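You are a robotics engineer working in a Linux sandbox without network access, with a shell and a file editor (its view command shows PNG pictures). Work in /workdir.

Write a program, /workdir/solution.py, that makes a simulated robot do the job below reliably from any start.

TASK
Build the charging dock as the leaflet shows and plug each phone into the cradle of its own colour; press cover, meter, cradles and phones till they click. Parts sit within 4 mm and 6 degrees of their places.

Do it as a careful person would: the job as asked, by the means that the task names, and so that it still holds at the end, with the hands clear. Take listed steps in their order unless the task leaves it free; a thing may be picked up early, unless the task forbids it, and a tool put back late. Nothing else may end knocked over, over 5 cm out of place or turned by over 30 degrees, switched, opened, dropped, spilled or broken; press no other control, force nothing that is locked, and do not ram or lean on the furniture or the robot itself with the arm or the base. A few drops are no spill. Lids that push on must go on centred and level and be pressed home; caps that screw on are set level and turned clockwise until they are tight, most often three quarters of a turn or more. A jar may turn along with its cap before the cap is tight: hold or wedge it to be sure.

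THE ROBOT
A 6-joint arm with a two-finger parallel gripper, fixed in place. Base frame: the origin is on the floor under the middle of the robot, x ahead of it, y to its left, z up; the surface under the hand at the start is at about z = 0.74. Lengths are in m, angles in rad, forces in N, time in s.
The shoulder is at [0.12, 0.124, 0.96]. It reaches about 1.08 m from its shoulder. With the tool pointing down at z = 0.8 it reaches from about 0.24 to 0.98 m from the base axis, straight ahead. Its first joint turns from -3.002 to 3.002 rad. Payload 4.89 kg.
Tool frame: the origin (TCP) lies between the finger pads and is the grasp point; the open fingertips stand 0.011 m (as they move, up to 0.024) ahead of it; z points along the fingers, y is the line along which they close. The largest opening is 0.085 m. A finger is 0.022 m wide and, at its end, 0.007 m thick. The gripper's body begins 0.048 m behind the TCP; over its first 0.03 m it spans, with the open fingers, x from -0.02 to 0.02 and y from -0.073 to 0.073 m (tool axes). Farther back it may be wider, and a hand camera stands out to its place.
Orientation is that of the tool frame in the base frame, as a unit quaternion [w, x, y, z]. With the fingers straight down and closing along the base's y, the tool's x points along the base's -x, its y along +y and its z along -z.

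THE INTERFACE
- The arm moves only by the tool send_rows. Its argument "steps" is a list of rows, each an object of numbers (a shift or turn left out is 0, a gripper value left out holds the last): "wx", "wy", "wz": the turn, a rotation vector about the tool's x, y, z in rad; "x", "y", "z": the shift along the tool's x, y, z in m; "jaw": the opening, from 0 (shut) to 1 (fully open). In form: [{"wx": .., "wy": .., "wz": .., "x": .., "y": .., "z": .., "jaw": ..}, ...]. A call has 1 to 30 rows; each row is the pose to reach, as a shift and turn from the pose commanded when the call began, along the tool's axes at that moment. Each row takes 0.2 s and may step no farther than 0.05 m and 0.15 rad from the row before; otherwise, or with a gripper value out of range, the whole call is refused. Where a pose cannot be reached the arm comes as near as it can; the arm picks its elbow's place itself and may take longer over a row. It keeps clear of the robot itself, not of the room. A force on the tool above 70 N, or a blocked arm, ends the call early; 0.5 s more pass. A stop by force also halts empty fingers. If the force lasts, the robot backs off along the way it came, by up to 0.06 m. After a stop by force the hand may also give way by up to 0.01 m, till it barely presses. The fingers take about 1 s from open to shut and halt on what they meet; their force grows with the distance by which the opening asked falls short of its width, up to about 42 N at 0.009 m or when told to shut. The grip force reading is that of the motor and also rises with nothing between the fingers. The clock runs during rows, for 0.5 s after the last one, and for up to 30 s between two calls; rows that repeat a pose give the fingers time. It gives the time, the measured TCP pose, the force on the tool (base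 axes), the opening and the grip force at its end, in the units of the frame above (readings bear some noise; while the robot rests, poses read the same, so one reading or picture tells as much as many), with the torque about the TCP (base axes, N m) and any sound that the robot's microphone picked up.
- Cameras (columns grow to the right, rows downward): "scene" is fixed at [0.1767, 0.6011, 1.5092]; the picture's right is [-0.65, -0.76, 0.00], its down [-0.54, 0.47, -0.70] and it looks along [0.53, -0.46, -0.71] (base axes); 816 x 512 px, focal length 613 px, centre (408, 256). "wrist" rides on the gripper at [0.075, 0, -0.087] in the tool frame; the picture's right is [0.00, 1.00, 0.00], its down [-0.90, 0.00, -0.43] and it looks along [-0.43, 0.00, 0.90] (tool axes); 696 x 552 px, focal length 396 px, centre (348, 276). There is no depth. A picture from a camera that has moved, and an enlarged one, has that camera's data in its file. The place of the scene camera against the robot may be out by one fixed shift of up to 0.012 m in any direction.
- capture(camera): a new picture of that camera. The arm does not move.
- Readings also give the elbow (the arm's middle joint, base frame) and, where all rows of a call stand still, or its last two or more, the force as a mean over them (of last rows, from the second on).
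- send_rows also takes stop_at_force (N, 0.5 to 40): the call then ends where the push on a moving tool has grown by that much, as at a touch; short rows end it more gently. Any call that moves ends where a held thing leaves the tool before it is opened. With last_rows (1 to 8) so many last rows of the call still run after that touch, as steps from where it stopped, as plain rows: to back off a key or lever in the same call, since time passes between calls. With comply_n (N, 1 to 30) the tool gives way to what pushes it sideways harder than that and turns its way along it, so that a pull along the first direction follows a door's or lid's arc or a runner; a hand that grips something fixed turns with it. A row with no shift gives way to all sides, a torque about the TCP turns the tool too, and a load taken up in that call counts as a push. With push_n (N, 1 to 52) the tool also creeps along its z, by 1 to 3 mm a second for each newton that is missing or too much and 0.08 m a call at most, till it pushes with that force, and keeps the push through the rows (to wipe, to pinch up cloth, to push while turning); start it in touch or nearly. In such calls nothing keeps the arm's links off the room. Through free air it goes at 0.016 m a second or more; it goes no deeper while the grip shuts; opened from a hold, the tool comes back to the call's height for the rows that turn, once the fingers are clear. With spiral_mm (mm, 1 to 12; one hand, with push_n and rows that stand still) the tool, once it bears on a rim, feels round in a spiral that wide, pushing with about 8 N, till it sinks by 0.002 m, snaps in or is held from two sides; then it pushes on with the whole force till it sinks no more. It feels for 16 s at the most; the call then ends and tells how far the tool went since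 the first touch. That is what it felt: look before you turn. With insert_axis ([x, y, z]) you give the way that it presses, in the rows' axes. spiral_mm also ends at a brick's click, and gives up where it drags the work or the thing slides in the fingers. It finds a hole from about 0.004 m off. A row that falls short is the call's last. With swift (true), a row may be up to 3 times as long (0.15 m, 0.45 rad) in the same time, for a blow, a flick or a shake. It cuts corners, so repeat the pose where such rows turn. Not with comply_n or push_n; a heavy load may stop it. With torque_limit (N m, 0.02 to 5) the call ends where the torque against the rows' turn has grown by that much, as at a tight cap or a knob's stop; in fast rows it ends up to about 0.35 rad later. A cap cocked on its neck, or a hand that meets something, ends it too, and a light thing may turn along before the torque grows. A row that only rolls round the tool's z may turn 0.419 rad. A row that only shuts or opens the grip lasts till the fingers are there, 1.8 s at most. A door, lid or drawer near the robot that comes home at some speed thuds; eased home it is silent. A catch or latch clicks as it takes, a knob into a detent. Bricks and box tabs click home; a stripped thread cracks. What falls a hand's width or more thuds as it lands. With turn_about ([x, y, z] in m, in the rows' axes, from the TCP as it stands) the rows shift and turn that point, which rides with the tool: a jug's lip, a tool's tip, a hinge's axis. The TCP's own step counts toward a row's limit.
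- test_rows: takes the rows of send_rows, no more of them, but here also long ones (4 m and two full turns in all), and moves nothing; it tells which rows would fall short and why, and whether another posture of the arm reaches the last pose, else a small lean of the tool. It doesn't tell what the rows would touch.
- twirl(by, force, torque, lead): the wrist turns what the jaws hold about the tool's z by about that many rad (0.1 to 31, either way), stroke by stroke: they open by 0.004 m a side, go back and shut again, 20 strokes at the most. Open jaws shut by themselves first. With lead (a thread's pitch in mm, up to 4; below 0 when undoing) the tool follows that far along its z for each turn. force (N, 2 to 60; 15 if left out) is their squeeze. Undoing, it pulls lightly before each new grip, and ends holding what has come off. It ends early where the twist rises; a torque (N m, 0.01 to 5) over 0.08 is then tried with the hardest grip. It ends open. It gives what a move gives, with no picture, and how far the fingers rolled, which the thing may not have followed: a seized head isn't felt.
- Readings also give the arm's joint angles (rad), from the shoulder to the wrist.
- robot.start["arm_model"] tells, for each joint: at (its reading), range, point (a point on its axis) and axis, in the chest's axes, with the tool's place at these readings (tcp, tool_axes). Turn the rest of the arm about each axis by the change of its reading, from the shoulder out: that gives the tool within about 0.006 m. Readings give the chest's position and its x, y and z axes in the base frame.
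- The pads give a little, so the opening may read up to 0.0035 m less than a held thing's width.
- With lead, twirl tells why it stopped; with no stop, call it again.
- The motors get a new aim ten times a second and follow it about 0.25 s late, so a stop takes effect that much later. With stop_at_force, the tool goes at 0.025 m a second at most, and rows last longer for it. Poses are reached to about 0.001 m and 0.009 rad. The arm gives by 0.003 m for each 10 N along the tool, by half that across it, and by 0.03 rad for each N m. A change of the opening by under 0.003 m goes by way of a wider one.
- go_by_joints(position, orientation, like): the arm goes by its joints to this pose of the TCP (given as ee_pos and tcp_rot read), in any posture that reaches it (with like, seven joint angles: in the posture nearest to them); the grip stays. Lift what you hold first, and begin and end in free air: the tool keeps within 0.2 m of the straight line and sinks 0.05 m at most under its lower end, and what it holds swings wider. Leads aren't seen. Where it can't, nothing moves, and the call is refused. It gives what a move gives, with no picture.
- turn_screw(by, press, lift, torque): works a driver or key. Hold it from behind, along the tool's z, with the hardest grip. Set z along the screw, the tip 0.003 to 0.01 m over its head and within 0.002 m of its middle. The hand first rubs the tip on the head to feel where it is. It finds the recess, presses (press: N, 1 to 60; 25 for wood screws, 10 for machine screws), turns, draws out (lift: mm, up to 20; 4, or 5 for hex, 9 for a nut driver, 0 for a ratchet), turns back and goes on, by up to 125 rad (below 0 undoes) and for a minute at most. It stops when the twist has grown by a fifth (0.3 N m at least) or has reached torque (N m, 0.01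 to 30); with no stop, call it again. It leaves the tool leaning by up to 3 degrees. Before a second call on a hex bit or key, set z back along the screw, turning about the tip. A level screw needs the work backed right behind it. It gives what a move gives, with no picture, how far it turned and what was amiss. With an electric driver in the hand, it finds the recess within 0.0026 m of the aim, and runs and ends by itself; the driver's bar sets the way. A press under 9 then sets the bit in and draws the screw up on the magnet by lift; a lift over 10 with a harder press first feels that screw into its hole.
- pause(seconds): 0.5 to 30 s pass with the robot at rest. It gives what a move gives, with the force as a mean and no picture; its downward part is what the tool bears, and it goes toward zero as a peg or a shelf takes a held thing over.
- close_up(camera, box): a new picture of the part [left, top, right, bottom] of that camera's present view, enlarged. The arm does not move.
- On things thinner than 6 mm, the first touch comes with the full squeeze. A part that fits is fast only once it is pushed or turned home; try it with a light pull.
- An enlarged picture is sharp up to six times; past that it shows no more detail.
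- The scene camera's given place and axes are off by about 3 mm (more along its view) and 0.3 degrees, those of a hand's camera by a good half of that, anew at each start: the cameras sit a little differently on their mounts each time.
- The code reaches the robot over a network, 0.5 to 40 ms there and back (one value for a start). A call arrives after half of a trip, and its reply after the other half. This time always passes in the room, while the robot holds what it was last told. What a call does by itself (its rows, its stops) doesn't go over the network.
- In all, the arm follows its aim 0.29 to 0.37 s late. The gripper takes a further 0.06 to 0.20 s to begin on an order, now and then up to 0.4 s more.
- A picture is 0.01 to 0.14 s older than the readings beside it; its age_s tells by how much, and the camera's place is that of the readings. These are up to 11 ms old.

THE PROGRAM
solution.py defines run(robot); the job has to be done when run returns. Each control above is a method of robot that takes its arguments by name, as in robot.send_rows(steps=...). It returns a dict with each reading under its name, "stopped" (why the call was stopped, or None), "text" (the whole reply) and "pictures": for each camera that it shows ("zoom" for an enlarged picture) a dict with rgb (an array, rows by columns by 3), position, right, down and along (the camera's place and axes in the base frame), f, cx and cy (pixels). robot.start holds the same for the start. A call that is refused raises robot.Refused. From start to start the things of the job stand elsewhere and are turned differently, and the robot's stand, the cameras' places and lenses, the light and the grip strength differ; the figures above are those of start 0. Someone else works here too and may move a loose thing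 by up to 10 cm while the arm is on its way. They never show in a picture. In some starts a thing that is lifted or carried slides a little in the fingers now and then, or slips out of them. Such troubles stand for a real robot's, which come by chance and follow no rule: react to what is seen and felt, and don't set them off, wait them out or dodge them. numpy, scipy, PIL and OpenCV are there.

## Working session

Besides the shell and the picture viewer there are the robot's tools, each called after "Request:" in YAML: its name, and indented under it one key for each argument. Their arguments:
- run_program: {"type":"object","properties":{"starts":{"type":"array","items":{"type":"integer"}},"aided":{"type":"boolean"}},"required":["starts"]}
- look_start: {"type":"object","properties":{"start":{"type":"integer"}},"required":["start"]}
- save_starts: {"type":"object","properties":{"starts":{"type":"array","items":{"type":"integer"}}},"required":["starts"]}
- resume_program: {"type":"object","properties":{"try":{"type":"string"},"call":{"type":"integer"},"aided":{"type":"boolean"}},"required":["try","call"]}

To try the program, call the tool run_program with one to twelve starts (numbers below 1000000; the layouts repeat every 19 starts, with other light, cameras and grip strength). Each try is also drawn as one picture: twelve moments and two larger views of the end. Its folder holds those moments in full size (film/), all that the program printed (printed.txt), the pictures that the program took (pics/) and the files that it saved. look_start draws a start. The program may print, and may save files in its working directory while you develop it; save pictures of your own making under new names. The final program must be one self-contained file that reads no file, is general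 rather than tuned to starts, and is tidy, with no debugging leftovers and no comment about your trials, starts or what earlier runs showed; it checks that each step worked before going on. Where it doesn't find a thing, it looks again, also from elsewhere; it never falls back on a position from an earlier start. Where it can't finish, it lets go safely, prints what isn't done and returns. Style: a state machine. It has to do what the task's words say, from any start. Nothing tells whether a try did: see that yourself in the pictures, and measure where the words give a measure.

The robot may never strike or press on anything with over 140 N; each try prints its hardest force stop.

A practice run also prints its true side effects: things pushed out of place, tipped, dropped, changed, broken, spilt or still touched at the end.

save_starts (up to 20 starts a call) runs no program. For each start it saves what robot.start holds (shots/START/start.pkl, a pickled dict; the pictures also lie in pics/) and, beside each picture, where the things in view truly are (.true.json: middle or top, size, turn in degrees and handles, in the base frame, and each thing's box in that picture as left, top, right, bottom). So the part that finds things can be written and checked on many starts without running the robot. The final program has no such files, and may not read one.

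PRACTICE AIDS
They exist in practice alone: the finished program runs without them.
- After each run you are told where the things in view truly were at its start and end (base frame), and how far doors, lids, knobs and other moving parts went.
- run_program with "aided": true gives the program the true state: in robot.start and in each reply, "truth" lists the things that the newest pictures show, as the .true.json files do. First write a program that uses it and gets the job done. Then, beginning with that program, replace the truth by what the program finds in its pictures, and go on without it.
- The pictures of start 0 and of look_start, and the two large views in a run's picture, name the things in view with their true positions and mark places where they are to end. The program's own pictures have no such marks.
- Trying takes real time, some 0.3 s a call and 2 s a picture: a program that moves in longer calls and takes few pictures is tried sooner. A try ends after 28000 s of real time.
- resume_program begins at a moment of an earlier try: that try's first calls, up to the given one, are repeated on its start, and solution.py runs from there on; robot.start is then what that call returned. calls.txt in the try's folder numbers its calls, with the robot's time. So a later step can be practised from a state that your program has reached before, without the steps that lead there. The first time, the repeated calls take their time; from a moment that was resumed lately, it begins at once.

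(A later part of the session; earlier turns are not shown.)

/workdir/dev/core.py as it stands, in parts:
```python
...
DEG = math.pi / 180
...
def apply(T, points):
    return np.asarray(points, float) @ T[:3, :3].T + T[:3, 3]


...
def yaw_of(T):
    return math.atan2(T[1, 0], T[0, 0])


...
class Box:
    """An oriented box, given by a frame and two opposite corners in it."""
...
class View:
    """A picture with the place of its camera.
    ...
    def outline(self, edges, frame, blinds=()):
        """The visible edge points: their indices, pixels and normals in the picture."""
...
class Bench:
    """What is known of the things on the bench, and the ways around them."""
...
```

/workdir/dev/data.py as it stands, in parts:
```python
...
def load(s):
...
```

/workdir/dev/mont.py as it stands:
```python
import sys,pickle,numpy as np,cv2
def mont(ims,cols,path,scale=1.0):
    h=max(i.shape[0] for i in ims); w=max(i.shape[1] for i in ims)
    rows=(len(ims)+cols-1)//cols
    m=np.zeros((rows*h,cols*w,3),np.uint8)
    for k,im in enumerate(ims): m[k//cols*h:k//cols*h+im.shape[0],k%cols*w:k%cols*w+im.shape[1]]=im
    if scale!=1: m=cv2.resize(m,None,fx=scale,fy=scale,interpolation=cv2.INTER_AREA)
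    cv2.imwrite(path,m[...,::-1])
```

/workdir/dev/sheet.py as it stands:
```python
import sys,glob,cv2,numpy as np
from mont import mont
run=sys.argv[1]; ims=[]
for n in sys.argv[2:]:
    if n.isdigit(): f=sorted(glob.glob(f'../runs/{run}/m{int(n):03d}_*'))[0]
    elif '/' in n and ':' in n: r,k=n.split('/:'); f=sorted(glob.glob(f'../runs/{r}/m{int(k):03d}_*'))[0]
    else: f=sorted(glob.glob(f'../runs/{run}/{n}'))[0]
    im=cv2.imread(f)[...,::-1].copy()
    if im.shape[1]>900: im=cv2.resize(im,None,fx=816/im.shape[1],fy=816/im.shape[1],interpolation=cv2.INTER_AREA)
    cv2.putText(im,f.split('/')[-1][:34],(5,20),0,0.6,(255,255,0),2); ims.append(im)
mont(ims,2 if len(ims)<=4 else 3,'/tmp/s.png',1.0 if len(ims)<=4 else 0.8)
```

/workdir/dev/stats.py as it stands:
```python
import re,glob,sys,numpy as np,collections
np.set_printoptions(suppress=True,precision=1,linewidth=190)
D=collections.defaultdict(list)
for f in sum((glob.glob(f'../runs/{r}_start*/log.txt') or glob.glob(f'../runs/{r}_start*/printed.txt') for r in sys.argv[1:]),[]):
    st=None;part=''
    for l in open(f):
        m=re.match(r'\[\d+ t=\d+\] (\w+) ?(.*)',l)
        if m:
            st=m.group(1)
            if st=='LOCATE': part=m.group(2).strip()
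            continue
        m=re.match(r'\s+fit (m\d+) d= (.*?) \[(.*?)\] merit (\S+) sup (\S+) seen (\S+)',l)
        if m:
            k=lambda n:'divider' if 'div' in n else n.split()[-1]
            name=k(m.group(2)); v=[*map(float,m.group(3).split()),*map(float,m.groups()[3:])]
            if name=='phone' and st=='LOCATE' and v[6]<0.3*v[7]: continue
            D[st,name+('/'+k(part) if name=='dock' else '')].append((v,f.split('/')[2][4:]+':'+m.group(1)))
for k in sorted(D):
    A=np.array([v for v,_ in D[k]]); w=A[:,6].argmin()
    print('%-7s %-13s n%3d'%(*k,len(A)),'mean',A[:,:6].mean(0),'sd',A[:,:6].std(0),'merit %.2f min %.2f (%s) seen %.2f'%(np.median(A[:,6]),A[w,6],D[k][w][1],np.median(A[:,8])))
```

Request:
run_program:
  starts: [0,1,2,41,42,44,45,46]
  aided: true

```text
start 0: the program ran to its end; ended at 700 s after 505 calls; force stops 0; side effects: none; picture: runs/020_start0/film.png
truly, at the start (base frame, m): dock base middle [0.571, 0.254, 0.752], turned 174.0 degrees; power module middle [0.802, 0.115, 0.756], turned 114.0 degrees; divider middle [0.635, -0.101, 0.787], turned -21.0 degrees; divider middle [0.667, -0.113, 0.787], turned -21.0 degrees; divider middle [0.697, -0.124, 0.787], turned -21.0 degrees; divider middle [0.727, -0.136, 0.787], turned -21.0 degrees; divider middle [0.755, -0.146, 0.787], turned -21.0 degrees; divider middle [0.784, -0.158, 0.787], turned -21.0 degrees; module cover middle [0.676, 0.079, 0.756], turned 67.0 degrees; current meter middle [0.798, 0.002, 0.75], turned 19.0 degrees; red cradle middle [0.543, 0.099, 0.754], turned -103.0 degrees; red mended phone middle [0.764, 0.488, 0.822], turned 179.0 degrees; yellow cradle middle [0.799, 0.398, 0.756], turned -93.0 degrees; yellow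 mended phone middle [0.844, 0.487, 0.822], turned 179.0 degrees; green cradle middle [0.877, -0.012, 0.756], turned -130.0 degrees; green mended phone middle [0.684, 0.489, 0.822], turned 179.0 degrees
truly, at the end (base frame, m): dock base middle [0.57, 0.254, 0.752], turned 174.0 degrees; divider middle [0.707, 0.239, 0.79], turned -6.0 degrees; divider middle [0.666, 0.244, 0.79], turned -6.0 degrees; divider middle [0.625, 0.248, 0.789], turned -6.0 degrees; divider middle [0.583, 0.252, 0.789], turned -6.0 degrees; divider middle [0.539, 0.256, 0.789], turned -6.0 degrees; divider middle [0.5, 0.261, 0.789], turned -6.0 degrees; module cover middle [0.452, 0.266, 0.776], turned 174.0 degrees; current meter middle [0.452, 0.266, 0.792], turned 174.0 degrees; red cradle middle [0.688, 0.242, 0.772], turned -6.0 degrees; red mended phone middle [0.688, 0.242, 0.84], turned 174.0 degrees; yellow cradle middle [0.646, 0.246, 0.772], turned -6.0 degrees; yellow mended phone middle [0.646, 0.246, 0.84], turned 174.0 degrees; green cradle middle [0.604, 0.25, 0.771], turned -6.0 degrees; green mended phone middle [0.604, 0.25, 0.84], turned 174.0 degrees; blue cradle middle [0.563, 0.254, 0.771], turned 174.0 degrees
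The dock is built and the phones are plugged in.

start 1: the program ran to its end; ended at 668 s after 470 calls; force stops 0; side effects: none; picture: runs/020_start1/film.png
truly, at the start (base frame, m): dock base middle [0.64, 0.195, 0.753], turned -90.0 degrees; power module middle [0.78, 0.121, 0.756], turned 23.0 degrees; divider middle [0.565, -0.12, 0.787], turned 4.0 degrees; divider middle [0.6, -0.118, 0.787], turned 4.0 degrees; divider middle [0.632, -0.116, 0.787], turned 4.0 degrees; divider middle [0.664, -0.114, 0.787], turned 4.0 degrees; divider middle [0.693, -0.112, 0.787], turned 4.0 degrees; divider middle [0.725, -0.11, 0.787], turned 4.0 degrees; module cover middle [0.577, -0.023, 0.756], turned -87.0 degrees; current meter middle [0.649, -0.003, 0.75], turned 169.0 degrees; red cradle middle [0.816, 0.331, 0.756], turned -5.0 degrees; red mended phone middle [0.621, 0.499, 0.821], turned 178.0 degrees; yellow cradle middle [0.507, 0.397, 0.754], turned 126.0 degrees; yellow mended phone middle [0.701, 0.497, 0.822], turned 178.0 degrees; green cradle middle [0.423, 0.184, 0.754], turned -172.0 degrees; green mended phone middle [0.541, 0.501, 0.821], turned 178.0 degrees
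truly, at the end (base frame, m): dock base middle [0.639, 0.195, 0.753], turned -90.0 degrees; divider middle [0.639, 0.125, 0.79], turned -90.0 degrees; divider middle [0.639, 0.168, 0.79], turned 90.0 degrees; divider middle [0.639, 0.209, 0.79], turned 90.0 degrees; divider middle [0.638, 0.254, 0.79], turned 90.0 degrees; divider middle [0.638, 0.293, 0.79], turned 90.0 degrees; divider middle [0.638, 0.338, 0.79], turned 90.0 degrees; module cover middle [0.639, 0.077, 0.778], turned -90.0 degrees; current meter middle [0.639, 0.077, 0.794], turned -90.0 degrees; red cradle middle [0.639, 0.314, 0.772], turned -90.0 degrees; red mended phone middle [0.639, 0.314, 0.84], turned -90.0 degrees; yellow cradle middle [0.639, 0.272, 0.772], turned 90.0 degrees; yellow mended phone middle [0.639, 0.272, 0.84], turned -90.0 degrees; green cradle middle [0.639, 0.23, 0.772], turned -90.0 degrees; green mended phone middle [0.639, 0.23, 0.84], turned -90.0 degrees; blue cradle middle [0.639, 0.188, 0.772], turned -90.0 degrees
The dock is built and the phones are plugged in.

start 2: the program ran to its end; ended at 668 s after 483 calls; force stops 0; side effects: none; picture: runs/020_start2/film.png
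truly, at the start (base frame, m): dock base middle [0.457, 0.2, 0.752], turned 5.0 degrees; power module middle [0.72, -0.09, 0.755], turned 177.0 degrees; divider middle [0.451, -0.068, 0.786], turned 35.0 degrees; divider middle [0.48, -0.048, 0.786], turned 35.0 degrees; divider middle [0.506, -0.029, 0.786], turned 35.0 degrees; divider middle [0.529, -0.012, 0.787], turned 35.0 degrees; divider middle [0.555, 0.006, 0.787], turned 35.0 degrees; divider middle [0.581, 0.025, 0.787], turned 35.0 degrees; module cover middle [0.72, 0.151, 0.756], turned -61.0 degrees; current meter middle [0.632, 0.313, 0.75], turned 95.0 degrees; red cradle middle [0.719, 0.304, 0.756], turned 166.0 degrees; red mended phone middle [0.568, 0.601, 0.822], turned 165.0 degrees; yellow cradle middle [0.516, 0.384, 0.756], turned 177.0 degrees; yellow mended phone middle [0.646, 0.581, 0.822], turned 165.0 degrees; green cradle middle [0.828, 0.051, 0.754], turned 111.0 degrees; green mended phone middle [0.491, 0.621, 0.822], turned 165.0 degrees
truly, at the end (base frame, m): dock base middle [0.456, 0.2, 0.752], turned 5.0 degrees; divider middle [0.525, 0.207, 0.79], turned 5.0 degrees; divider middle [0.481, 0.203, 0.789], turned 5.0 degrees; divider middle [0.439, 0.198, 0.789], turned 5.0 degrees; divider middle [0.397, 0.195, 0.789], turned 5.0 degrees; divider middle [0.358, 0.191, 0.788], turned 5.0 degrees; divider middle [0.314, 0.187, 0.788], turned 5.0 degrees; module cover middle [0.573, 0.211, 0.778], turned 6.0 degrees; current meter middle [0.573, 0.211, 0.794], turned 5.0 degrees; red cradle middle [0.337, 0.189, 0.77], turned -175.0 degrees; red mended phone middle [0.337, 0.189, 0.838], turned 5.0 degrees; yellow cradle middle [0.379, 0.193, 0.771], turned -175.0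 degrees; yellow mended phone middle [0.379, 0.193, 0.839], turned 5.0 degrees; green cradle middle [0.421, 0.197, 0.771], turned -175.0 degrees; green mended phone middle [0.421, 0.197, 0.839], turned 5.0 degrees; blue cradle middle [0.463, 0.201, 0.771], turned 5.0 degrees
The dock is built and the phones are plugged in.

start 41: the program ran to its end; ended at 507 s after 351 calls; force stops 0; side effects: none; picture: runs/020_start41/film.png
truly, at the start (base frame, m): dock base middle [0.663, -0.353, 0.753], turned -91.0 degrees; power module middle [0.817, -0.433, 0.756], turned -14.0 degrees; divider middle [0.523, -0.718, 0.786], turned 9.0 degrees; divider middle [0.558, -0.712, 0.786], turned 9.0 degrees; divider middle [0.59, -0.707, 0.786], turned 9.0 degrees; divider middle [0.618, -0.703, 0.787], turned 9.0 degrees; divider middle [0.65, -0.698, 0.787], turned 9.0 degrees; divider middle [0.681, -0.693, 0.787], turned 9.0 degrees; module cover middle [0.5, -0.474, 0.754], turned 32.0 degrees; current meter middle [0.709, -0.569, 0.75], turned -1.0 degrees; red cradle middle [0.52, -0.248, 0.754], turned -163.0 degrees; red mended phone middle [0.68, -0.125, 0.822], turned 177.0 degrees; yellow cradle middle [0.506, -0.093, 0.754], turned 43.0 degrees; yellow mended phone middle [0.76, -0.129, 0.822], turned 177.0 degrees; green cradle middle [0.597, -0.583, 0.756], turned -86.0 degrees; green mended phone middle [0.6, -0.122, 0.822], turned 177.0 degrees
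truly, at the end (base frame, m): dock base middle [0.663, -0.352, 0.753], turned -91.0 degrees; divider middle [0.523, -0.719, 0.786], turned 9.0 degrees; divider middle [0.663, -0.337, 0.79], turned -91.0 degrees; divider middle [0.663, -0.296, 0.79], turned -91.0 degrees; divider middle [0.665, -0.254, 0.79], turned 89.0 degrees; module cover middle [0.661, -0.47, 0.778], turned -91.0 degrees; current meter middle [0.661, -0.47, 0.794], turned -91.0 degrees; red cradle middle [0.665, -0.233, 0.772], turned -91.0 degrees; red mended phone middle [0.68, -0.125, 0.822], turned 177.0 degrees; yellow cradle middle [0.664, -0.275, 0.772], turned 89.0 degrees; yellow mended phone middle [0.76, -0.129, 0.822], turned 177.0 degrees; green cradle middle [0.663, -0.317, 0.772], turned -91.0 degrees; green mended phone middle [0.6, -0.122, 0.822], turned 177.0 degrees; blue cradle middle [0.663, -0.359, 0.772], turned 89.0 degrees; blue mended phone middle [0.72, -0.127, 0.822], turned 177.0 degrees; purple mended phone middle [0.64, -0.124, 0.822], turned 177.0 degrees
Not done: divider 6, purple phone, blue phone, green phone, yellow phone, red phone

start 42: the program ran to its end; ended at 739 s after 491 calls; force stops 0; side effects: none; picture: runs/020_start42/film.png
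truly, at the start (base frame, m): dock base middle [0.649, 0.269, 0.752], turned 13.0 degrees; power module middle [0.903, 0.512, 0.756], turned 67.0 degrees; divider middle [0.554, -0.09, 0.785], turned 19.0 degrees; divider middle [0.588, -0.078, 0.785], turned 19.0 degrees; divider middle [0.618, -0.068, 0.786], turned 19.0 degrees; divider middle [0.645, -0.059, 0.786], turned 19.0 degrees; divider middle [0.675, -0.049, 0.787], turned 19.0 degrees; divider middle [0.706, -0.038, 0.787], turned 19.0 degrees; module cover middle [0.862, 0.058, 0.756], turned 152.0 degrees; current meter middle [0.696, 0.102, 0.75], turned -161.0 degrees; red cradle middle [0.91, 0.186, 0.756], turned -10.0 degrees; red mended phone middle [0.693, 0.448, 0.821], turned 175.0 degrees; yellow cradle middle [0.857, 0.601, 0.756], turned -88.0 degrees; yellow mended phone middle [0.772, 0.441, 0.822], turned 175.0 degrees; green cradle middle [0.875, -0.069, 0.756], turned -155.0 degrees; green mended phone middle [0.613, 0.456, 0.821], turned 175.0 degrees
truly, at the end (base frame, m): dock base middle [0.648, 0.269, 0.752], turned 13.0 degrees; divider middle [0.714, 0.284, 0.79], turned 13.0 degrees; divider middle [0.673, 0.275, 0.789], turned 13.0 degrees; divider middle [0.631, 0.265, 0.789], turned 13.0 degrees; divider middle [0.59, 0.256, 0.789], turned 13.0 degrees; divider middle [0.549, 0.247, 0.788], turned 13.0 degrees; divider middle [0.509, 0.237, 0.788], turned 13.0 degrees; module cover middle [0.763, 0.295, 0.778], turned 13.0 degrees; current meter middle [0.763, 0.295, 0.794], turned 13.0 degrees; red cradle middle [0.532, 0.243, 0.77], turned -167.0 degrees; red mended phone middle [0.693, 0.448, 0.821], turned 175.0 degrees; yellow cradle middle [0.573, 0.252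, 0.771], turned -167.0 degrees; yellow mended phone middle [0.772, 0.441, 0.822], turned 175.0 degrees; green cradle middle [0.614, 0.261, 0.771], turned -167.0 degrees; green mended phone middle [0.613, 0.261, 0.839], turned 13.0 degrees; blue cradle middle [0.655, 0.271, 0.771], turned -167.0 degrees
Not done: yellow phone, red phone

start 44: the program ran to its end; ended at 738 s after 514 calls; force stops 0; side effects: none; picture: runs/020_start44/film.png
truly, at the start (base frame, m): dock base middle [0.69, 0.195, 0.753], turned -90.0 degrees; power module middle [0.527, 0.16, 0.754], turned -98.0 degrees; divider middle [0.636, -0.045, 0.787], turned -16.0 degrees; divider middle [0.67, -0.055, 0.787], turned -16.0 degrees; divider middle [0.701, -0.063, 0.787], turned -16.0 degrees; divider middle [0.731, -0.072, 0.787], turned -16.0 degrees; divider middle [0.759, -0.08, 0.787], turned -16.0 degrees; divider middle [0.79, -0.088, 0.787], turned -16.0 degrees; module cover middle [0.889, -0.096, 0.756], turned 114.0 degrees; current meter middle [0.823, -0.216, 0.748], turned 5.0 degrees; red cradle middle [0.873, 0.082, 0.756], turned -15.0 degrees; red mended phone middle [0.638, 0.437, 0.821], turned -179.0 degrees; yellow cradle middle [0.871, 0.289, 0.756], turned -66.0 degrees; yellow mended phone middle [0.718, 0.438, 0.822], turned -179.0 degrees; green cradle middle [0.531, 0.254, 0.754], turned -47.0 degrees; green mended phone middle [0.558, 0.436, 0.821], turned -179.0 degrees
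truly, at the end (base frame, m): dock base middle [0.689, 0.195, 0.753], turned -90.0 degrees; divider middle [0.689, 0.333, 0.79], turned 90.0 degrees; divider middle [0.69, 0.293, 0.79], turned 90.0 degrees; divider middle [0.69, 0.251, 0.79], turned 91.0 degrees; divider middle [0.689, 0.209, 0.79], turned 90.0 degrees; divider middle [0.689, 0.167, 0.79], turned 90.0 degrees; divider middle [0.689, 0.125, 0.79], turned -90.0 degrees; module cover middle [0.689, 0.077, 0.778], turned -90.0 degrees; red cradle middle [0.689, 0.314, 0.772], turned -90.0 degrees; red mended phone middle [0.689, 0.314, 0.84], turned -89.0 degrees; yellow cradle middle [0.689, 0.272, 0.772], turned -90.0 degrees; yellow mended phone middle [0.689, 0.272, 0.84], turned -89.0 degrees; green cradle middle [0.689, 0.23, 0.772], turned -90.0 degrees; green mended phone middle [0.689, 0.23, 0.84], turned -91.0 degrees; blue cradle middle [0.689, 0.188, 0.772], turned -90.0 degrees; blue mended phone middle [0.689, 0.188, 0.84], turned -91.0 degrees
The dock is built and the phones are plugged in.

start 45: the program ran to its end; ended at 663 s after 459 calls; force stops 0; side effects: none; picture: runs/020_start45/film.png
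truly, at the start (base frame, m): dock base middle [0.627, 0.133, 0.753], turned 66.0 degrees; power module middle [0.82, 0.18, 0.756], turned -89.0 degrees; divider middle [0.649, -0.139, 0.787], turned -3.0 degrees; divider middle [0.684, -0.141, 0.787], turned -3.0 degrees; divider middle [0.716, -0.142, 0.787], turned -3.0 degrees; divider middle [0.748, -0.144, 0.787], turned -3.0 degrees; divider middle [0.777, -0.145, 0.787], turned -3.0 degrees; divider middle [0.809, -0.147, 0.787], turned -3.0 degrees; module cover middle [0.835, 0.075, 0.756], turned -61.0 degrees; current meter middle [0.434, -0.008, 0.748], turned -95.0 degrees; red cradle middle [0.811, 0.262, 0.756], turned -77.0 degrees; red mended phone middle [0.633, 0.454, 0.821], turned 167.0 degrees; yellow cradle middle [0.789, 0.39, 0.756], turned 160.0 degrees; yellow mended phone middle [0.711, 0.436, 0.822], turned 167.0 degrees; green cradle middle [0.7, 0.344, 0.756], turned 95.0 degrees; green mended phone middle [0.556, 0.473, 0.821], turned 167.0 degrees
truly, at the end (base frame, m): dock base middle [0.626, 0.133, 0.753], turned 66.0 degrees; divider middle [0.57, 0.007, 0.79], turned 66.0 degrees; divider middle [0.586, 0.043, 0.79], turned 66.0 degrees; divider middle [0.603, 0.082, 0.79], turned 66.0 degrees; divider middle [0.62, 0.118, 0.79], turned 66.0 degrees; divider middle [0.637, 0.158, 0.79], turned 66.0 degrees; divider middle [0.654, 0.197, 0.79], turned 66.0 degrees; module cover middle [0.674, 0.241, 0.778], turned 66.0 degrees; red cradle middle [0.578, 0.025, 0.772], turned -114.0 degrees; red mended phone middle [0.578, 0.025, 0.84], turned 66.0 degrees; yellow cradle middle [0.595, 0.063, 0.772], turned 66.0 degrees; yellow mended phone middle [0.595, 0.063, 0.84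], turned 66.0 degrees; green cradle middle [0.612, 0.101, 0.772], turned 66.0 degrees; green mended phone middle [0.612, 0.101, 0.84], turned 66.0 degrees; blue cradle middle [0.629, 0.14, 0.772], turned 66.0 degrees; blue mended phone middle [0.629, 0.14, 0.84], turned 66.0 degrees
The dock is built and the phones are plugged in.

start 46: the program ran to its end; ended at 616 s after 460 calls; force stops 0; side effects: none; picture: runs/020_start46/film.png
truly, at the start (base frame, m): dock base middle [0.59, 0.074, 0.752], turned -108.0 degrees; power module middle [0.583, 0.289, 0.755], turned -101.0 degrees; divider middle [0.614, -0.16, 0.787], turned -18.0 degrees; divider middle [0.647, -0.171, 0.787], turned -18.0 degrees; divider middle [0.678, -0.181, 0.787], turned -18.0 degrees; divider middle [0.708, -0.191, 0.787], turned -18.0 degrees; divider middle [0.736, -0.2, 0.787], turned -18.0 degrees; divider middle [0.766, -0.21, 0.787], turned -18.0 degrees; module cover middle [0.793, -0.048, 0.756], turned -27.0 degrees; current meter middle [0.87, -0.143, 0.75], turned -154.0 degrees; red cradle middle [0.83, 0.19, 0.756], turned -96.0 degrees; red mended phone middle [0.635, 0.428, 0.821], turned -165.0 degrees; yellow cradle middle [0.833, 0.295, 0.756], turned 38.0 degrees; yellow mended phone middle [0.712, 0.449, 0.822], turned -165.0 degrees; green cradle middle [0.83, 0.146, 0.756], turned -90.0 degrees; green mended phone middle [0.558, 0.408, 0.821], turned -165.0 degrees
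truly, at the end (base frame, m): dock base middle [0.589, 0.074, 0.752], turned -108.0 degrees; divider middle [0.632, 0.206, 0.79], turned 72.0 degrees; divider middle [0.619, 0.164, 0.79], turned 72.0 degrees; divider middle [0.607, 0.127, 0.789], turned 72.0 degrees; divider middle [0.593, 0.087, 0.789], turned 72.0 degrees; divider middle [0.581, 0.047, 0.789], turned 72.0 degrees; divider middle [0.568, 0.007, 0.789], turned 72.0 degrees; module cover middle [0.553, -0.038, 0.776], turned -108.0 degrees; current meter middle [0.553, -0.038, 0.792], turned -108.0 degrees; red cradle middle [0.626, 0.187, 0.772], turned -108.0 degrees; red mended phone middle [0.626, 0.187, 0.84], turned -108.0 degrees; yellow cradle middle [0.613, 0.147, 0.772], turned 72.0 degrees; yellow mended phone middle [0.613, 0.147, 0.84], turned -107.0 degrees; green cradle middle [0.6, 0.107, 0.771], turned -108.0 degrees; green mended phone middle [0.6, 0.107, 0.839], turned -108.0 degrees; blue cradle middle [0.587, 0.067, 0.771], turned -108.0 degrees
The dock is built and the phones are plugged in.
```

```bash
cd /workdir/dev
cat > summ.py <<'E'
import re,glob,sys,collections
for r in sys.argv[1:]:
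  for f in sorted(glob.glob(f'../runs/{r}_start*/log.txt')):
    C=collections.OrderedDict(); part='-'
    for l in open(f):
        m=re.match(r'\[\d+ t=\d+\] (\w+) ?(.*)',l)
        if m:
            if m.group(1)=='LOCATE': part=m.group(2).strip()
            C.setdefault(part,collections.Counter())[m.group(1)]+=1
        elif '>>' in l:
            for k in('pop','STOPPED','out of reach','thud','left the','slid','slip'):
                if k in l: C[part][k]+=l.count(k)
        elif 'REFUSED' in l: C[part]['REFUSED']+=1
    out=[]
    for p,c in C.items():
        x=[f'{k[:4]}{v}' for k,v in c.items() if (v>1 and k not in('PRESS',) and not(k=='LOCATE' and v==2)) or k in('SEARCH','PARK','MEND','pop','STOPPED','out of reach','thud','REFUSED') or(k=='SURVEY' and p!='-')]
        if x: out.append(''.join(w[:3] for w in p.split())+':'+','.join(x))
    print(f.split('/')[2],' '.join(out))
E
python summ.py 020; python stats.py 020 | sed 's/  */ /g' | grep -v dock/[cm]; grep -h "cpu" ../runs/020_*/log.txt | sort | uniq -c | sort -k3 -n | tail -4
```

```text
020_start0 yelcra:GRAS2,PARK1,STOP1 blupho:GRAS2,CARR2,PARK1,STOP1,pop1,MEND1 yelpho:LOCA3,SEAR2,pop1,MEND1
020_start1 met:pop1,MEND1 grepho:pop1,MEND1
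020_start2 cov:SEAR1 purpho:pop1,MEND1 blupho:pop1,MEND1 grepho:pop1,MEND1 yelpho:SEAR1,pop1,MEND1 redpho:LOCA4,SEAR1
020_start41 met:pop1,MEND1 redcra:SEAR1 div2:SEAR1 div6:LOCA9,SEAR8
020_start42 grecra:GRAS2,CARR2,STOP1,left2,SEAR1 purpho:pop1,MEND1 grepho:pop1,MEND1 yelpho:LOCA9,SEAR8
020_start44 powmod:SEAR1 met:pop1,MEND1 redcra:GRAS2,CARR2,STOP1,left2,SEAR1 purpho:AIM3 blupho:AIM3 grepho:AIM3
020_start45 met:pop1,MEND1 grepho:AIM3 yelpho:SEAR1
020_start46 purpho:pop1,MEND1 redpho:CARR2,ALIG2,SEAR1
ALIGN cover n 16 mean [ 0. 0.1 -0.2 1.3 -4. 0.5] sd [0.5 0.2 0.3 5. 4.7 4.5] merit 0.76 min 0.64 (start0:m009) seen 0.74
ALIGN cradle n 80 mean [-0.3 0.2 0. -1.2 0.4 0. ] sd [ 1.1 1.1 0.7 11.4 3.8 4.2] merit 0.85 min 0.60 (start42:m046) seen 0.65
ALIGN divider n 94 mean [-0.1 -0. -0.8 -0.7 -3.4 -1. ] sd [ 0.8 1. 1.7 4.4 19.2 5.1] merit 0.89 min 0.05 (start44:m065) seen 0.61
ALIGN dock/divider n 47 mean [ 0. -0. -0. 0. 0. -0.] sd [0.2 0.3 0.1 0.4 0.3 0.7] merit 0.76 min 0.55 (start2:m081) seen 0.25
ALIGN dock/phone n 34 mean [ 0.2 -0. 0. -0.1 0. 0. ] sd [0.6 0.4 0.1 0.2 0.2 1.4] merit 0.69 min 0.44 (start46:m120) seen 0.21
ALIGN meter n 16 mean [-0.3 0. 0. -2.8 -0.4 2.2] sd [ 0.6 0.6 0.8 6.5 14.3 4. ] merit 0.77 min 0.59 (start1:m016) seen 0.69
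ALIGN module n 16 mean [ 0.6 0.1 0.2 2.8 0.3 -0.5] sd [ 0.4 0.5 0.6 18.6 3.1 5. ] merit 0.83 min 0.66 (start42:m003) seen 0.64
ALIGN phone n 66 mean [ 1.2 0.1 -1.8 -0.1 9.4 -0.7] sd [ 1.7 0.8 1.7 7.3 23.7 8.9] merit 0.69 min 0.15 (start44:m117) seen 0.61
CHECK cover n 8 mean [-0. -0.1 -0.2 1.6 -1.5 -0.1] sd [0.4 0.3 0.1 2.7 2. 3. ] merit 0.98 min 0.94 (start2:m013) seen 0.75
CHECK cradle n 40 mean [-0. -0. -0.1 1.1 0. -0.5] sd [0.1 0.1 0.3 2.3 0.4 2.4] merit 0.99 min 0.88 (start1:m048) seen 0.66
CHECK divider n 47 mean [ 0. 0. -0.2 -0.3 2.4 1.2] sd [ 1.8 0.4 0.7 2.1 11.8 2.6] merit 0.96 min 0.03 (start42:m079) seen 0.46
CHECK dock/divider n 47 mean [-0.1 -0. -0. 0.1 0. 0. ] sd [0.4 0.2 0.1 0.4 0.3 0.6] merit 0.76 min 0.43 (start2:m078) seen 0.31
CHECK dock/phone n 33 mean [ 0.1 -0. 0. -0. 0. 0.2] sd [0.4 0.3 0.2 0.2 0.3 0.9] merit 0.64 min 0.44 (start46:m123) seen 0.21
CHECK meter n 8 mean [ 0.2 0. 0.6 0.4 -0.8 -0.5] sd [0.5 0.2 0.5 1. 2.7 1.7] merit 0.92 min 0.76 (start41:m018) seen 0.63
CHECK module n 8 mean [ 0.1 0. 0.3 1. -1.9 -0.8] sd [0.4 0.3 0.2 2.2 2.4 1.6] merit 0.99 min 0.99 (start42:m006) seen 0.59
CHECK phone n 33 mean [ 0.4 0. -1.6 -0.6 -9. 1.7] sd [0.6 0.3 0.5 1.5 3.6 2.4] merit 0.72 min 0.63 (start42:m101) seen 0.47
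LOCATE cover n 9 mean [ -0.1 1. -0.2 0.3 -0.7 -10.8] sd [ 0.8 2.8 1.3 0.7 1.1 27.5] merit 0.98 min 0.03 (start2:m007) seen 0.75
LOCATE cradle n 44 mean [ 0. 0.2 -0.5 -0.1 0. 0.3] sd [2.1 1.1 1. 0.5 0.1 6.7] merit 0.97 min 0.01 (start41:m043) seen 0.69
LOCATE divider n 57 mean [ 0.1 -0.1 -0.3 -0.6 -0.2 0.8] sd [ 2.8 1. 0.6 1.7 30. 3.7] merit 0.97 min 0.06 (start41:m056) seen 0.46
LOCATE meter n 8 mean [-0.2 0.2 -0.7 0.1 -0. 1.2] sd [ 0.9 0.9 0.9 0.1 0.1 11. ] merit 0.90 min 0.61 (start1:m013) seen 0.70
LOCATE module n 9 mean [ 1.6 -0.2 -0.8 0. -0.1 1.3] sd [4.7 1. 0.8 0.7 0.3 4.8] merit 0.99 min 0.05 (start44:m001) seen 0.67
LOCATE phone n 55 mean [ 0.3 0.1 -0.5 0. -7.6 0.5] sd [ 0.8 0.6 0.2 2.1 14.3 2.7] merit 0.78 min 0.44 (start0:m111) seen 0.46
      2   cpu 11
      3   cpu 12
      2   cpu 13
      1   cpu 14
```

```bash
cd /workdir/runs; awk '/LOCATE divider 6/,0' 020_start41/log.txt | head -24 | cut -c1-150; echo ......; awk '/LOCATE yellow phone/,0' 020_start42/log.txt | head -40 | cut -c1-150
```

```text
[316 t=440] LOCATE divider 6
  fit m081 d= divider 6 [-0.3 -0.2 -0.1 -0.3 -2.8 -0.5] merit 0.10 sup 0.10 seen 0.46
  grip w 70 yaw 9 roll -0.00 pitch -0.26 at [ 682.9 -693.2 826.3]
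[318 t=443] SEARCH 
  search divider rack True [ 603.8 -706.7 763.4]
[320 t=447] LOCATE divider 6
  fit m082 d= divider 6 [ 0.1 -0.1 -0. -0.1 -1.9 -0.1] merit 0.08 sup 0.09 seen 0.46
  grip w 70 yaw 9 roll -0.00 pitch -0.26 at [ 682.7 -694.1 826.4]
[322 t=451] SEARCH 
  search divider rack True [ 603.6 -706.6 763.5]
[324 t=455] LOCATE divider 6
  fit m083 d= divider 6 [0.4 0.3 0. 0.3 0.7 0.5] merit 0.10 sup 0.10 seen 0.46
  grip w 70 yaw 9 roll -0.00 pitch -0.26 at [ 682.6 -694. 826.6]
[326 t=459] SEARCH 
  search divider rack True [ 603.5 -706.5 763.4]
[328 t=462] LOCATE divider 6
  fit m084 d= divider 6 [0.6 0.3 0.1 0.4 2.6 0.6] merit 0.09 sup 0.10 seen 0.46
  grip w 70 yaw 9 roll -0.00 pitch -0.26 at [ 682.5 -694. 826.4]
[330 t=466] SEARCH 
  search divider rack True [ 603.6 -706.7 763.5]
[332 t=470] LOCATE divider 6
  fit m085 d= divider 6 [ 0.2 0.1 -0. 0. -1.9 0.1] merit 0.09 sup 0.09 seen 0.46
  grip w 70 yaw 9 roll -0.00 pitch -0.26 at [ 682.6 -694.1 826.6]
[334 t=474] SEARCH 
......
[455 t=638] LOCATE yellow phone
  fit m109 d= yellow phone [ -0.2 1.1 -0.6 4.5 -14.8 1.4] merit 0.57 sup 0.67 seen 0.46
  fit m110 d= yellow phone [ 0.2 -1.1 -0.6 -4.5 14.8 1.4] merit 0.11 sup 0.67 seen 0.46
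  grip w 72 yaw 175 roll 0.00 pitch 0.00 at [772.3 442.4 895.7]
[458 t=647] SEARCH 
  search phone rack True [663.1 450.8 776.3]
[460 t=653] LOCATE yellow phone
  fit m111 d= yellow phone [-2.8 0.2 0. -0.7 28.5 1.8] merit 0.03 sup 0.14 seen 0.46
  fit m112 d= yellow phone [ 2. -0.1 0.1 -0.3 -33.3 -0.5] merit 0.03 sup 0.16 seen 0.46
  grip w 72 yaw -5 roll 0.00 pitch -0.00 at [663.1 450.8 895.3]
[462 t=657] SEARCH 
  search phone rack True [693.5 448.1 776.5]
[464 t=660] LOCATE yellow phone
  fit m113 d= yellow phone [ 1. 0.2 0. 1.1 -7. 0.3] merit 0.01 sup 0.07 seen 0.46
  fit m114 d= yellow phone [-1. -0.2 -0. -1. 6.9 0.3] merit 0.01 sup 0.08 seen 0.46
  grip w 72 yaw 175 roll -0.00 pitch 0.00 at [613.8 455.3 895.5]
[466 t=666] SEARCH 
  search phone rack True [663.2 450.4 776.3]
[468 t=672] LOCATE yellow phone
  fit m115 d= yellow phone [ 3.5 0.6 0.1 2.1 -13.9 -0.7] merit 0.06 sup 0.35 seen 0.46
  fit m116 d= yellow phone [-3.5 1. 0.1 2.1 17.9 -5. ] merit 0.06 sup 0.35 seen 0.46
  grip w 72 yaw 175 roll -0.00 pitch 0.00 at [663.1 450.4 895.3]
[470 t=678] SEARCH 
  search phone rack True [663.5 451. 776.2]
[472 t=684] LOCATE yellow phone
  fit m117 d= yellow phone [ 5. 0.1 0.2 0.3 1.3 -1.6] merit 0.08 sup 0.46 seen 0.46
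  fit m118 d= yellow phone [-4.9 0. 0.4 -0.1 -8. -2.1] merit 0.09 sup 0.48 seen 0.46
  grip w 72 yaw 175 roll -0.00 pitch 0.00 at [663.5 451. 895.2]
[474 t=690] SEARCH 
  search phone rack True [663.3 450.7 776.3]
[476 t=696] LOCATE yellow phone
  fit m119 d= yellow phone [ 3.9 -0.5 0.4 -2.2 17.9 0.4] merit 0.08 sup 0.44 seen 0.46
  fit m120 d= yellow phone [-4. -0.4 0.2 -0.6 5.4 2.2] merit 0.07 sup 0.36 seen 0.46
  grip w 72 yaw 175 roll -0.00 pitch 0.00 at [663.2 450.7 895.3]
[478 t=702] SEARCH 
  search phone rack True [663.6 450.9 776.1]
[480 t=708] LOCATE yellow phone
  fit m121 d= yellow phone [ 4.7 -0. 0.3 -0.4 3.1 -1.4] merit 0.08 sup 0.43 seen 0.46
  fit m122 d= yellow phone [-4.7 0. 0.3 0.4 -2.9 -1.5] merit 0.08 sup 0.43 seen 0.46
  grip w 72 yaw 175 roll -0.00 pitch 0.00 at [663.5 450.9 895.1]
```

```bash
cd /workdir/dev; python sheet.py 020_start42 109 020_start41/:56 020_start44/:117 020_start44/:65 79 020_start0/:111
```

```text
(no output)
```

View /tmp/s.png

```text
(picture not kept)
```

```bash
cd /workdir/runs; grep -B4 -A9 "left the" 020_start42/log.txt 020_start44/log.txt -h | cut -c1-260; grep -B2 -A6 "SEARCH" 020_start2/log.txt | head -12 | cut -c1-150;  grep -B2 -A6 "SEARCH" 020_start44/log.txt | head -9 | cut -c1-150; grep -B2 -A6 "SEARCH" 020_start41/log.txt | head -9 | cut -c1-150
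```

```text
  grip w 22 yaw -65 roll 0.00 pitch -0.00 at [875.1 -68.8 769.3]
[128 t=186] GRASP 
  grip 22.2 F 26 [0.1 0. 0.1]
[132 t=192] CARRY 
  >> 133 ['stopped in row 13: the held thing left the tool; the commanded pose is now the measured one', 'STOPPED stopped in row 13: the held thing left the tool; the commanded pose is now the measured one']
[133 t=195] SEARCH 
  search green cradle True [763.8 69.1 768.4]
[135 t=199] LOCATE green cradle
  fit m032 d= green cradle [-0.8 0.2 0.7 -0.4 0. -0. ] merit 0.99 sup 1.00 seen 0.69
  grip w 22 yaw -67 roll 0.00 pitch -0.00 at [763. 69. 769.1]
[137 t=204] GRASP 
  grip 22.0 F 26 [-0.2 0.1 0.3]
[141 t=210] CARRY 
[142 t=212] ALIGN 
--
  grip w 22 yaw 75 roll -0.00 pitch -0.00 at [873.5 82. 770.3]
[178 t=243] GRASP 
  grip 21.9 F 38 [ 0.2 0. -0.1]
[182 t=248] CARRY 
  >> 183 ['stopped in row 10: the held thing left the tool; the commanded pose is now the measured one', 'STOPPED stopped in row 10: the held thing left the tool; the commanded pose is now the measured one']
[183 t=251] SEARCH 
  search red cradle True [850.3 111.5 770.2]
[185 t=254] LOCATE red cradle
  fit m045 d= red cradle [ 0.5 -0.2 -0. -0.1 0. -0.3] merit 0.99 sup 1.00 seen 0.69
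  grip w 22 yaw 65 roll -0.00 pitch -0.00 at [850. 111.9 770.1]
[187 t=258] GRASP 
  grip 22.0 F 39 [-0.1 0.2 0.2]
[191 t=263] CARRY 
[192 t=267] ALIGN 
  fit m007 d= cover [ -0. 8.8 2.2 0.3 0.1 -88.2] merit 0.03 sup 0.18 seen 0.75
  grip w 48 yaw 29 roll 0.00 pitch -0.00 at [722. 153. 766.6]
[44 t=80] SEARCH 
  search cover True [727.6 217.1 767.5]
[46 t=83] LOCATE cover
  fit m008 d= cover [ 0.3 -0.2 -0.1 0.4 -2.5 -7.9] merit 0.96 sup 0.98 seen 0.78
  grip w 64 yaw -70 roll 0.00 pitch -0.00 at [727.5 216.8 767.5]
[48 t=88] GRASP 
  grip 64.0 F 28 [0.1 0. 0.3]
--
  fit m110 d= yellow phone [ 0.8 -0.7 -0.4 -3. 27.3 1.1] merit 0.09 sup 0.55 seen 0.46
  grip w 72 yaw 165 roll -0.00 pitch -0.00 at [645.9 581.7 895. ]
  fit m001 d= power module [14.6 -0.1 0.3 0.1 0.1 -6.7] merit 0.05 sup 0.42 seen 0.67
  grip w 40 yaw -9 roll 0.00 pitch -0.00 at [527.8 160. 769.3]
[22 t=49] SEARCH 
  search power module True [557.9 104.7 769.7]
[24 t=52] LOCATE power module
  fit m002 d= power module [-0. -0.1 -1.3 1.5 0.1 1.1] merit 0.89 sup 0.90 seen 0.67
  grip w 40 yaw -14 roll 0.00 pitch -0.00 at [557.8 104.7 768.4]
[26 t=56] GRASP 
  grip 39.9 F 38 [-0. -0.1 -0. ]
  fit m043 d= red cradle [12.6 -0.6 0.5 -0.1 -0. 36.5] merit 0.01 sup 0.10 seen 0.67
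  grip w 22 yaw -73 roll 0.00 pitch 0.00 at [ 521. -249.3 764.5]
[174 t=248] SEARCH 
  search red cradle True [ 433.9 -202.1 768.5]
[176 t=252] LOCATE red cradle
  fit m044 d= red cradle [-0.3 -0.3 -1.4 0.6 -0.1 -0.4] merit 0.99 sup 1.00 seen 0.69
  grip w 22 yaw -86 roll -0.00 pitch 0.00 at [ 433.6 -202.5 767.1]
[178 t=256] GRASP 
  grip 21.9 F 22 [0.1 0.2 0.2]
```

```bash
cd /workdir/dev; cat > rep.py <<'E'
import pickle,glob,os
from core import *
np.set_printoptions(suppress=True,linewidth=170,precision=1)
def stream(f):
    if not os.path.exists(f): return
    with open(f,'rb') as h:
        while 1:
            try: yield pickle.load(h)
            except EOFError: return
def mkbox(p): return Box(p[0],-p[1],p[1])
def img(run,n): return cv2.imread(glob.glob(f'{run}/pics/{n:03d}_*.png')[0])[...,::-1]
def mkview(run,d):
    v=View(dict(rgb=img(run,d['nums'][0]),f=d['focal'],cx=d['centre'][0]+.5,cy=d['centre'][1]+.5),d['camera'],[mkbox(b) for b in d['blinds']],d['white'])
    v.layers+=[img(run,n).astype(np.float32) for n in d['nums'][1:]]
    return v
def mkbench(m,K=None):
    b=Bench(K); N={t.name:t for t in b.things}; b.table=m['table']
    for n,(h,l) in m['things'].items(): N[n].holder,N[n].local=N.get(h),l
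    return b,N
def measures(pat,sel):
    for run in sorted(glob.glob(f'/workdir/runs/{pat}')):
        for m in stream(run+'/measures.pkl'):
            if sel(m): m['run']=run; yield m
def truth(run): return dict(stream(run+'/truth.pkl'))
def draw(view,edges,frame,bl=()):
    im=np.clip(view.rgb,0,255).astype(np.uint8).copy()
    for u in view.outline(edges,frame,bl)[1]: cv2.circle(im,(int(u[0]*16),int(u[1]*16)),14,(255,0,255),-1,cv2.LINE_AA,4)
    return im
E
python - <<'E'
from rep import *
run='/workdir/runs/020_start44'; T=truth(run)
for m in measures('020_start44',lambda m:'ALIGN_yellowphone' in m['name'] or 'ALIGN_greenphone' in m['name']):
    n=m['views'][0]['nums'][0]
    t=[x for x in T[n] if x['name']==m['thing'].replace('phone','mended phone')]
    print(m['name'],n,t[0] if t else None)
    for k in('guess','fit'): print('   ',k,apply(m[k],(0,0,-.074))*1000,yaw_of(m[k])/DEG,m[k][:3,2]*1000)
E
```

```text
m110_ALIGN_greenphone 439 {'name': 'green mended phone', 'centre': [0.693, 0.229, 0.888], 'size': [0.008, 0.072, 0.148], 'yaw': -89.0, 'tilt': 1, 'foot_top_z': [0.814, 0.962]}
    guess [690.7 228.7 891.7] -89.60353972592937 [  -3.    -2.3 1000. ]
    fit [692.9 228.3 891.5] -88.12186658502075 [-23.   45.9 998.7]
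m111_ALIGN_greenphone 439 {'name': 'green mended phone', 'centre': [0.693, 0.229, 0.888], 'size': [0.008, 0.072, 0.148], 'yaw': -89.0, 'tilt': 1, 'foot_top_z': [0.814, 0.962]}
    guess [690.7 228.7 891.7] -89.60353972592937 [  -3.    -2.3 1000. ]
    fit [692.9 228.3 891.4] -87.77309594889208 [-24.3  46.5 998.6]
m117_ALIGN_yellowphone 472 {'name': 'yellow mended phone', 'centre': [0.691, 0.271, 0.888], 'size': [0.008, 0.072, 0.148], 'yaw': -89.0, 'tilt': 1, 'foot_top_z': [0.814, 0.962]}
    guess [689.9 270.5 892.2] -89.92909218585001 [   0.2    0.2 1000. ]
    fit [691.1 270.9 892.2] -89.60696222207606 [ -0.4 -47.4 998.9]
m118_ALIGN_yellowphone 472 {'name': 'yellow mended phone', 'centre': [0.691, 0.271, 0.888], 'size': [0.008, 0.072, 0.148], 'yaw': -89.0, 'tilt': 1, 'foot_top_z': [0.814, 0.962]}
    guess [689.9 270.5 892.2] -89.92909218585001 [   0.2    0.2 1000. ]
    fit [691.1 270.5 886.5] -89.83635609127111 [  4.8 -29.3 999.6]
```

```bash
cd /workdir/dev; python - <<'E'
from rep import *
from mont import mont
ims=[]
for pat,nm in(('020_start44','m110'),('020_start44','ALIGN_purplephone'),('020_start1','ALIGN_redphone'),('020_start46','ALIGN_bluephone')):
    m=next(measures(pat,lambda m:nm in m['name'])); v=mkview(m['run'],m['views'][0])
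    for l in v.layers: ims.append(np.clip(255*(l/255)**0.75,0,255).astype(np.uint8)[10:430,90:610])
mont(ims,4,'/tmp/s.png',0.9)
E
```

```text
Traceback (most recent call last):
  File "<stdin>", line 5, in <module>
  File "/workdir/dev/rep.py", line 13, in mkview
    v=View(dict(rgb=img(run,d['nums'][0]),f=d['focal'],cx=d['centre'][0]+.5,cy=d['centre'][1]+.5),d['camera'],[mkbox(b) for b in d['blinds']],d['white'])
                    ~~~^^^^^^^^^^^^^^^^^^
  File "/workdir/dev/rep.py", line 11, in img
    def img(run,n): return cv2.imread(glob.glob(f'{run}/pics/{n:03d}_*.png')[0])[...,::-1]
                                      ~~~~~~~~~~~~~~~~~~~~~~~~~~~~~~~~~~~~~~^^^
IndexError: list index out of range
```

View /tmp/s.png

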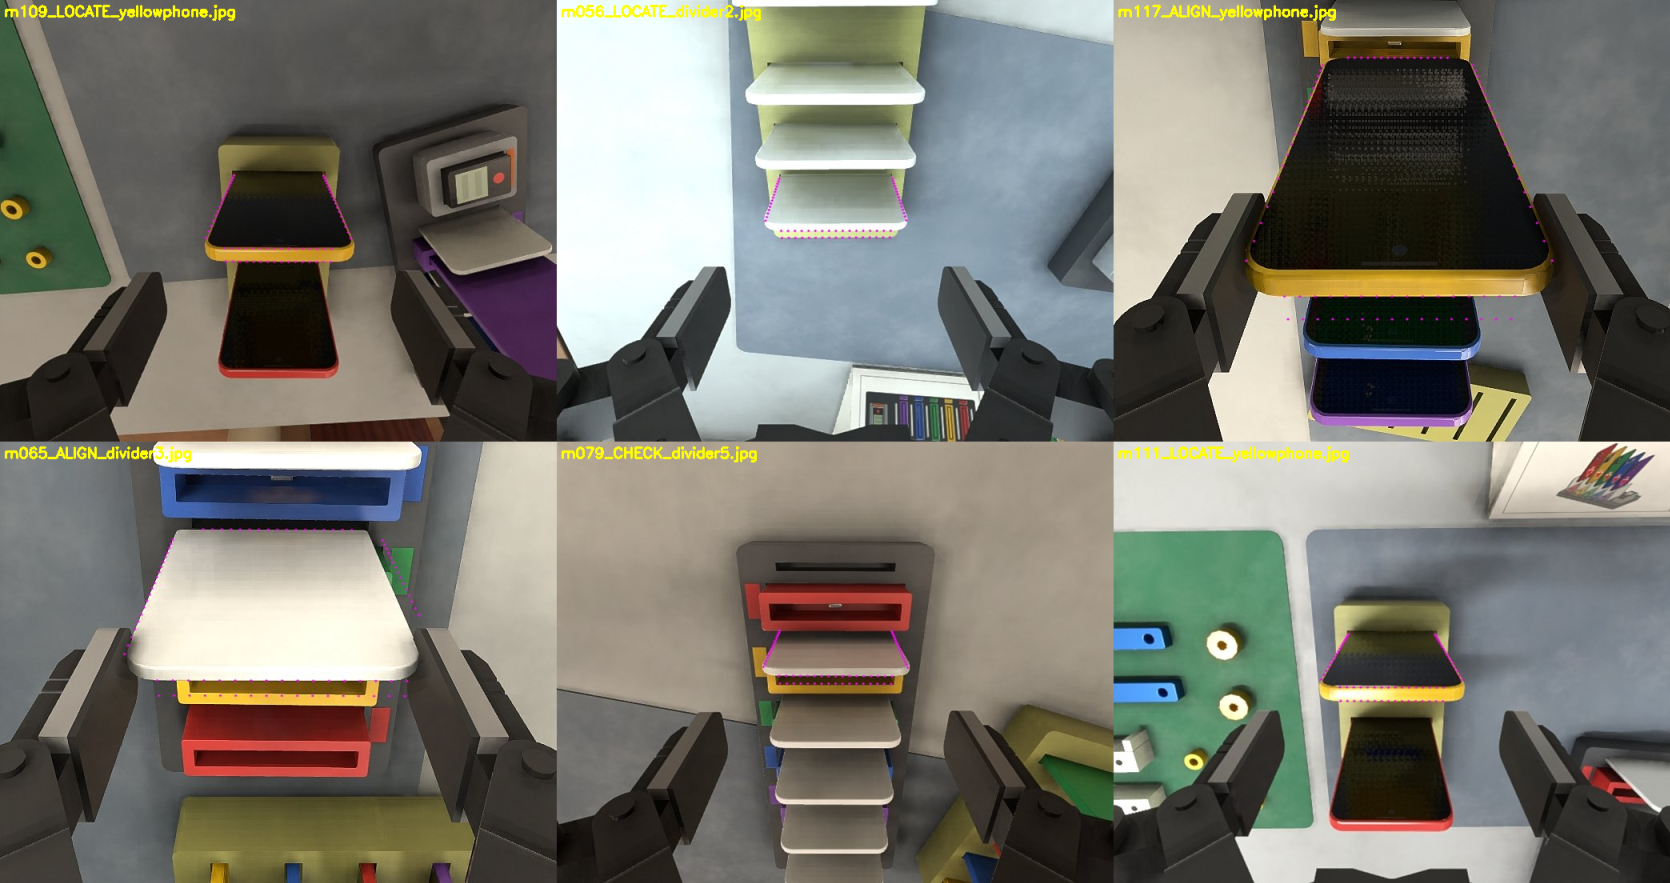

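```bash
cd /workdir/dev; ls ../runs/020_start44/pics/*.png | wc -l; ls ../runs/020_start44/pics/*.png | tail -3; grep -c "capture\|close_up" ../runs/020_start44/calls.txt; du -sh ../runs/020_start44; df -h /workdir | tail -1; grep -n "capture\|close_up" ../runs/020_start44/calls.txt | sed -n 100,104p | cut -c1-120; ls ../runs/020_start44/pics/*.png | sed -n 100,106p
```

```text
115
../runs/020_start44/pics/548_zoom.png
../runs/020_start44/pics/550_zoom.png
../runs/020_start44/pics/563_wrist.png
113
66M	../runs/020_start44
/dev/vda        252G  2.8G   79G   4% /
437:437 621.0 s close_up
439:439 621.9 s close_up
458:458 646.0 s capture
461:461 656.0 s capture
469:469 673.4 s capture
../runs/020_start44/pics/474_wrist.png
../runs/020_start44/pics/483_wrist.png
../runs/020_start44/pics/484_zoom.png
../runs/020_start44/pics/486_zoom.png
../runs/020_start44/pics/505_wrist.png
../runs/020_start44/pics/509_wrist.png
../runs/020_start44/pics/517_wrist.png
```

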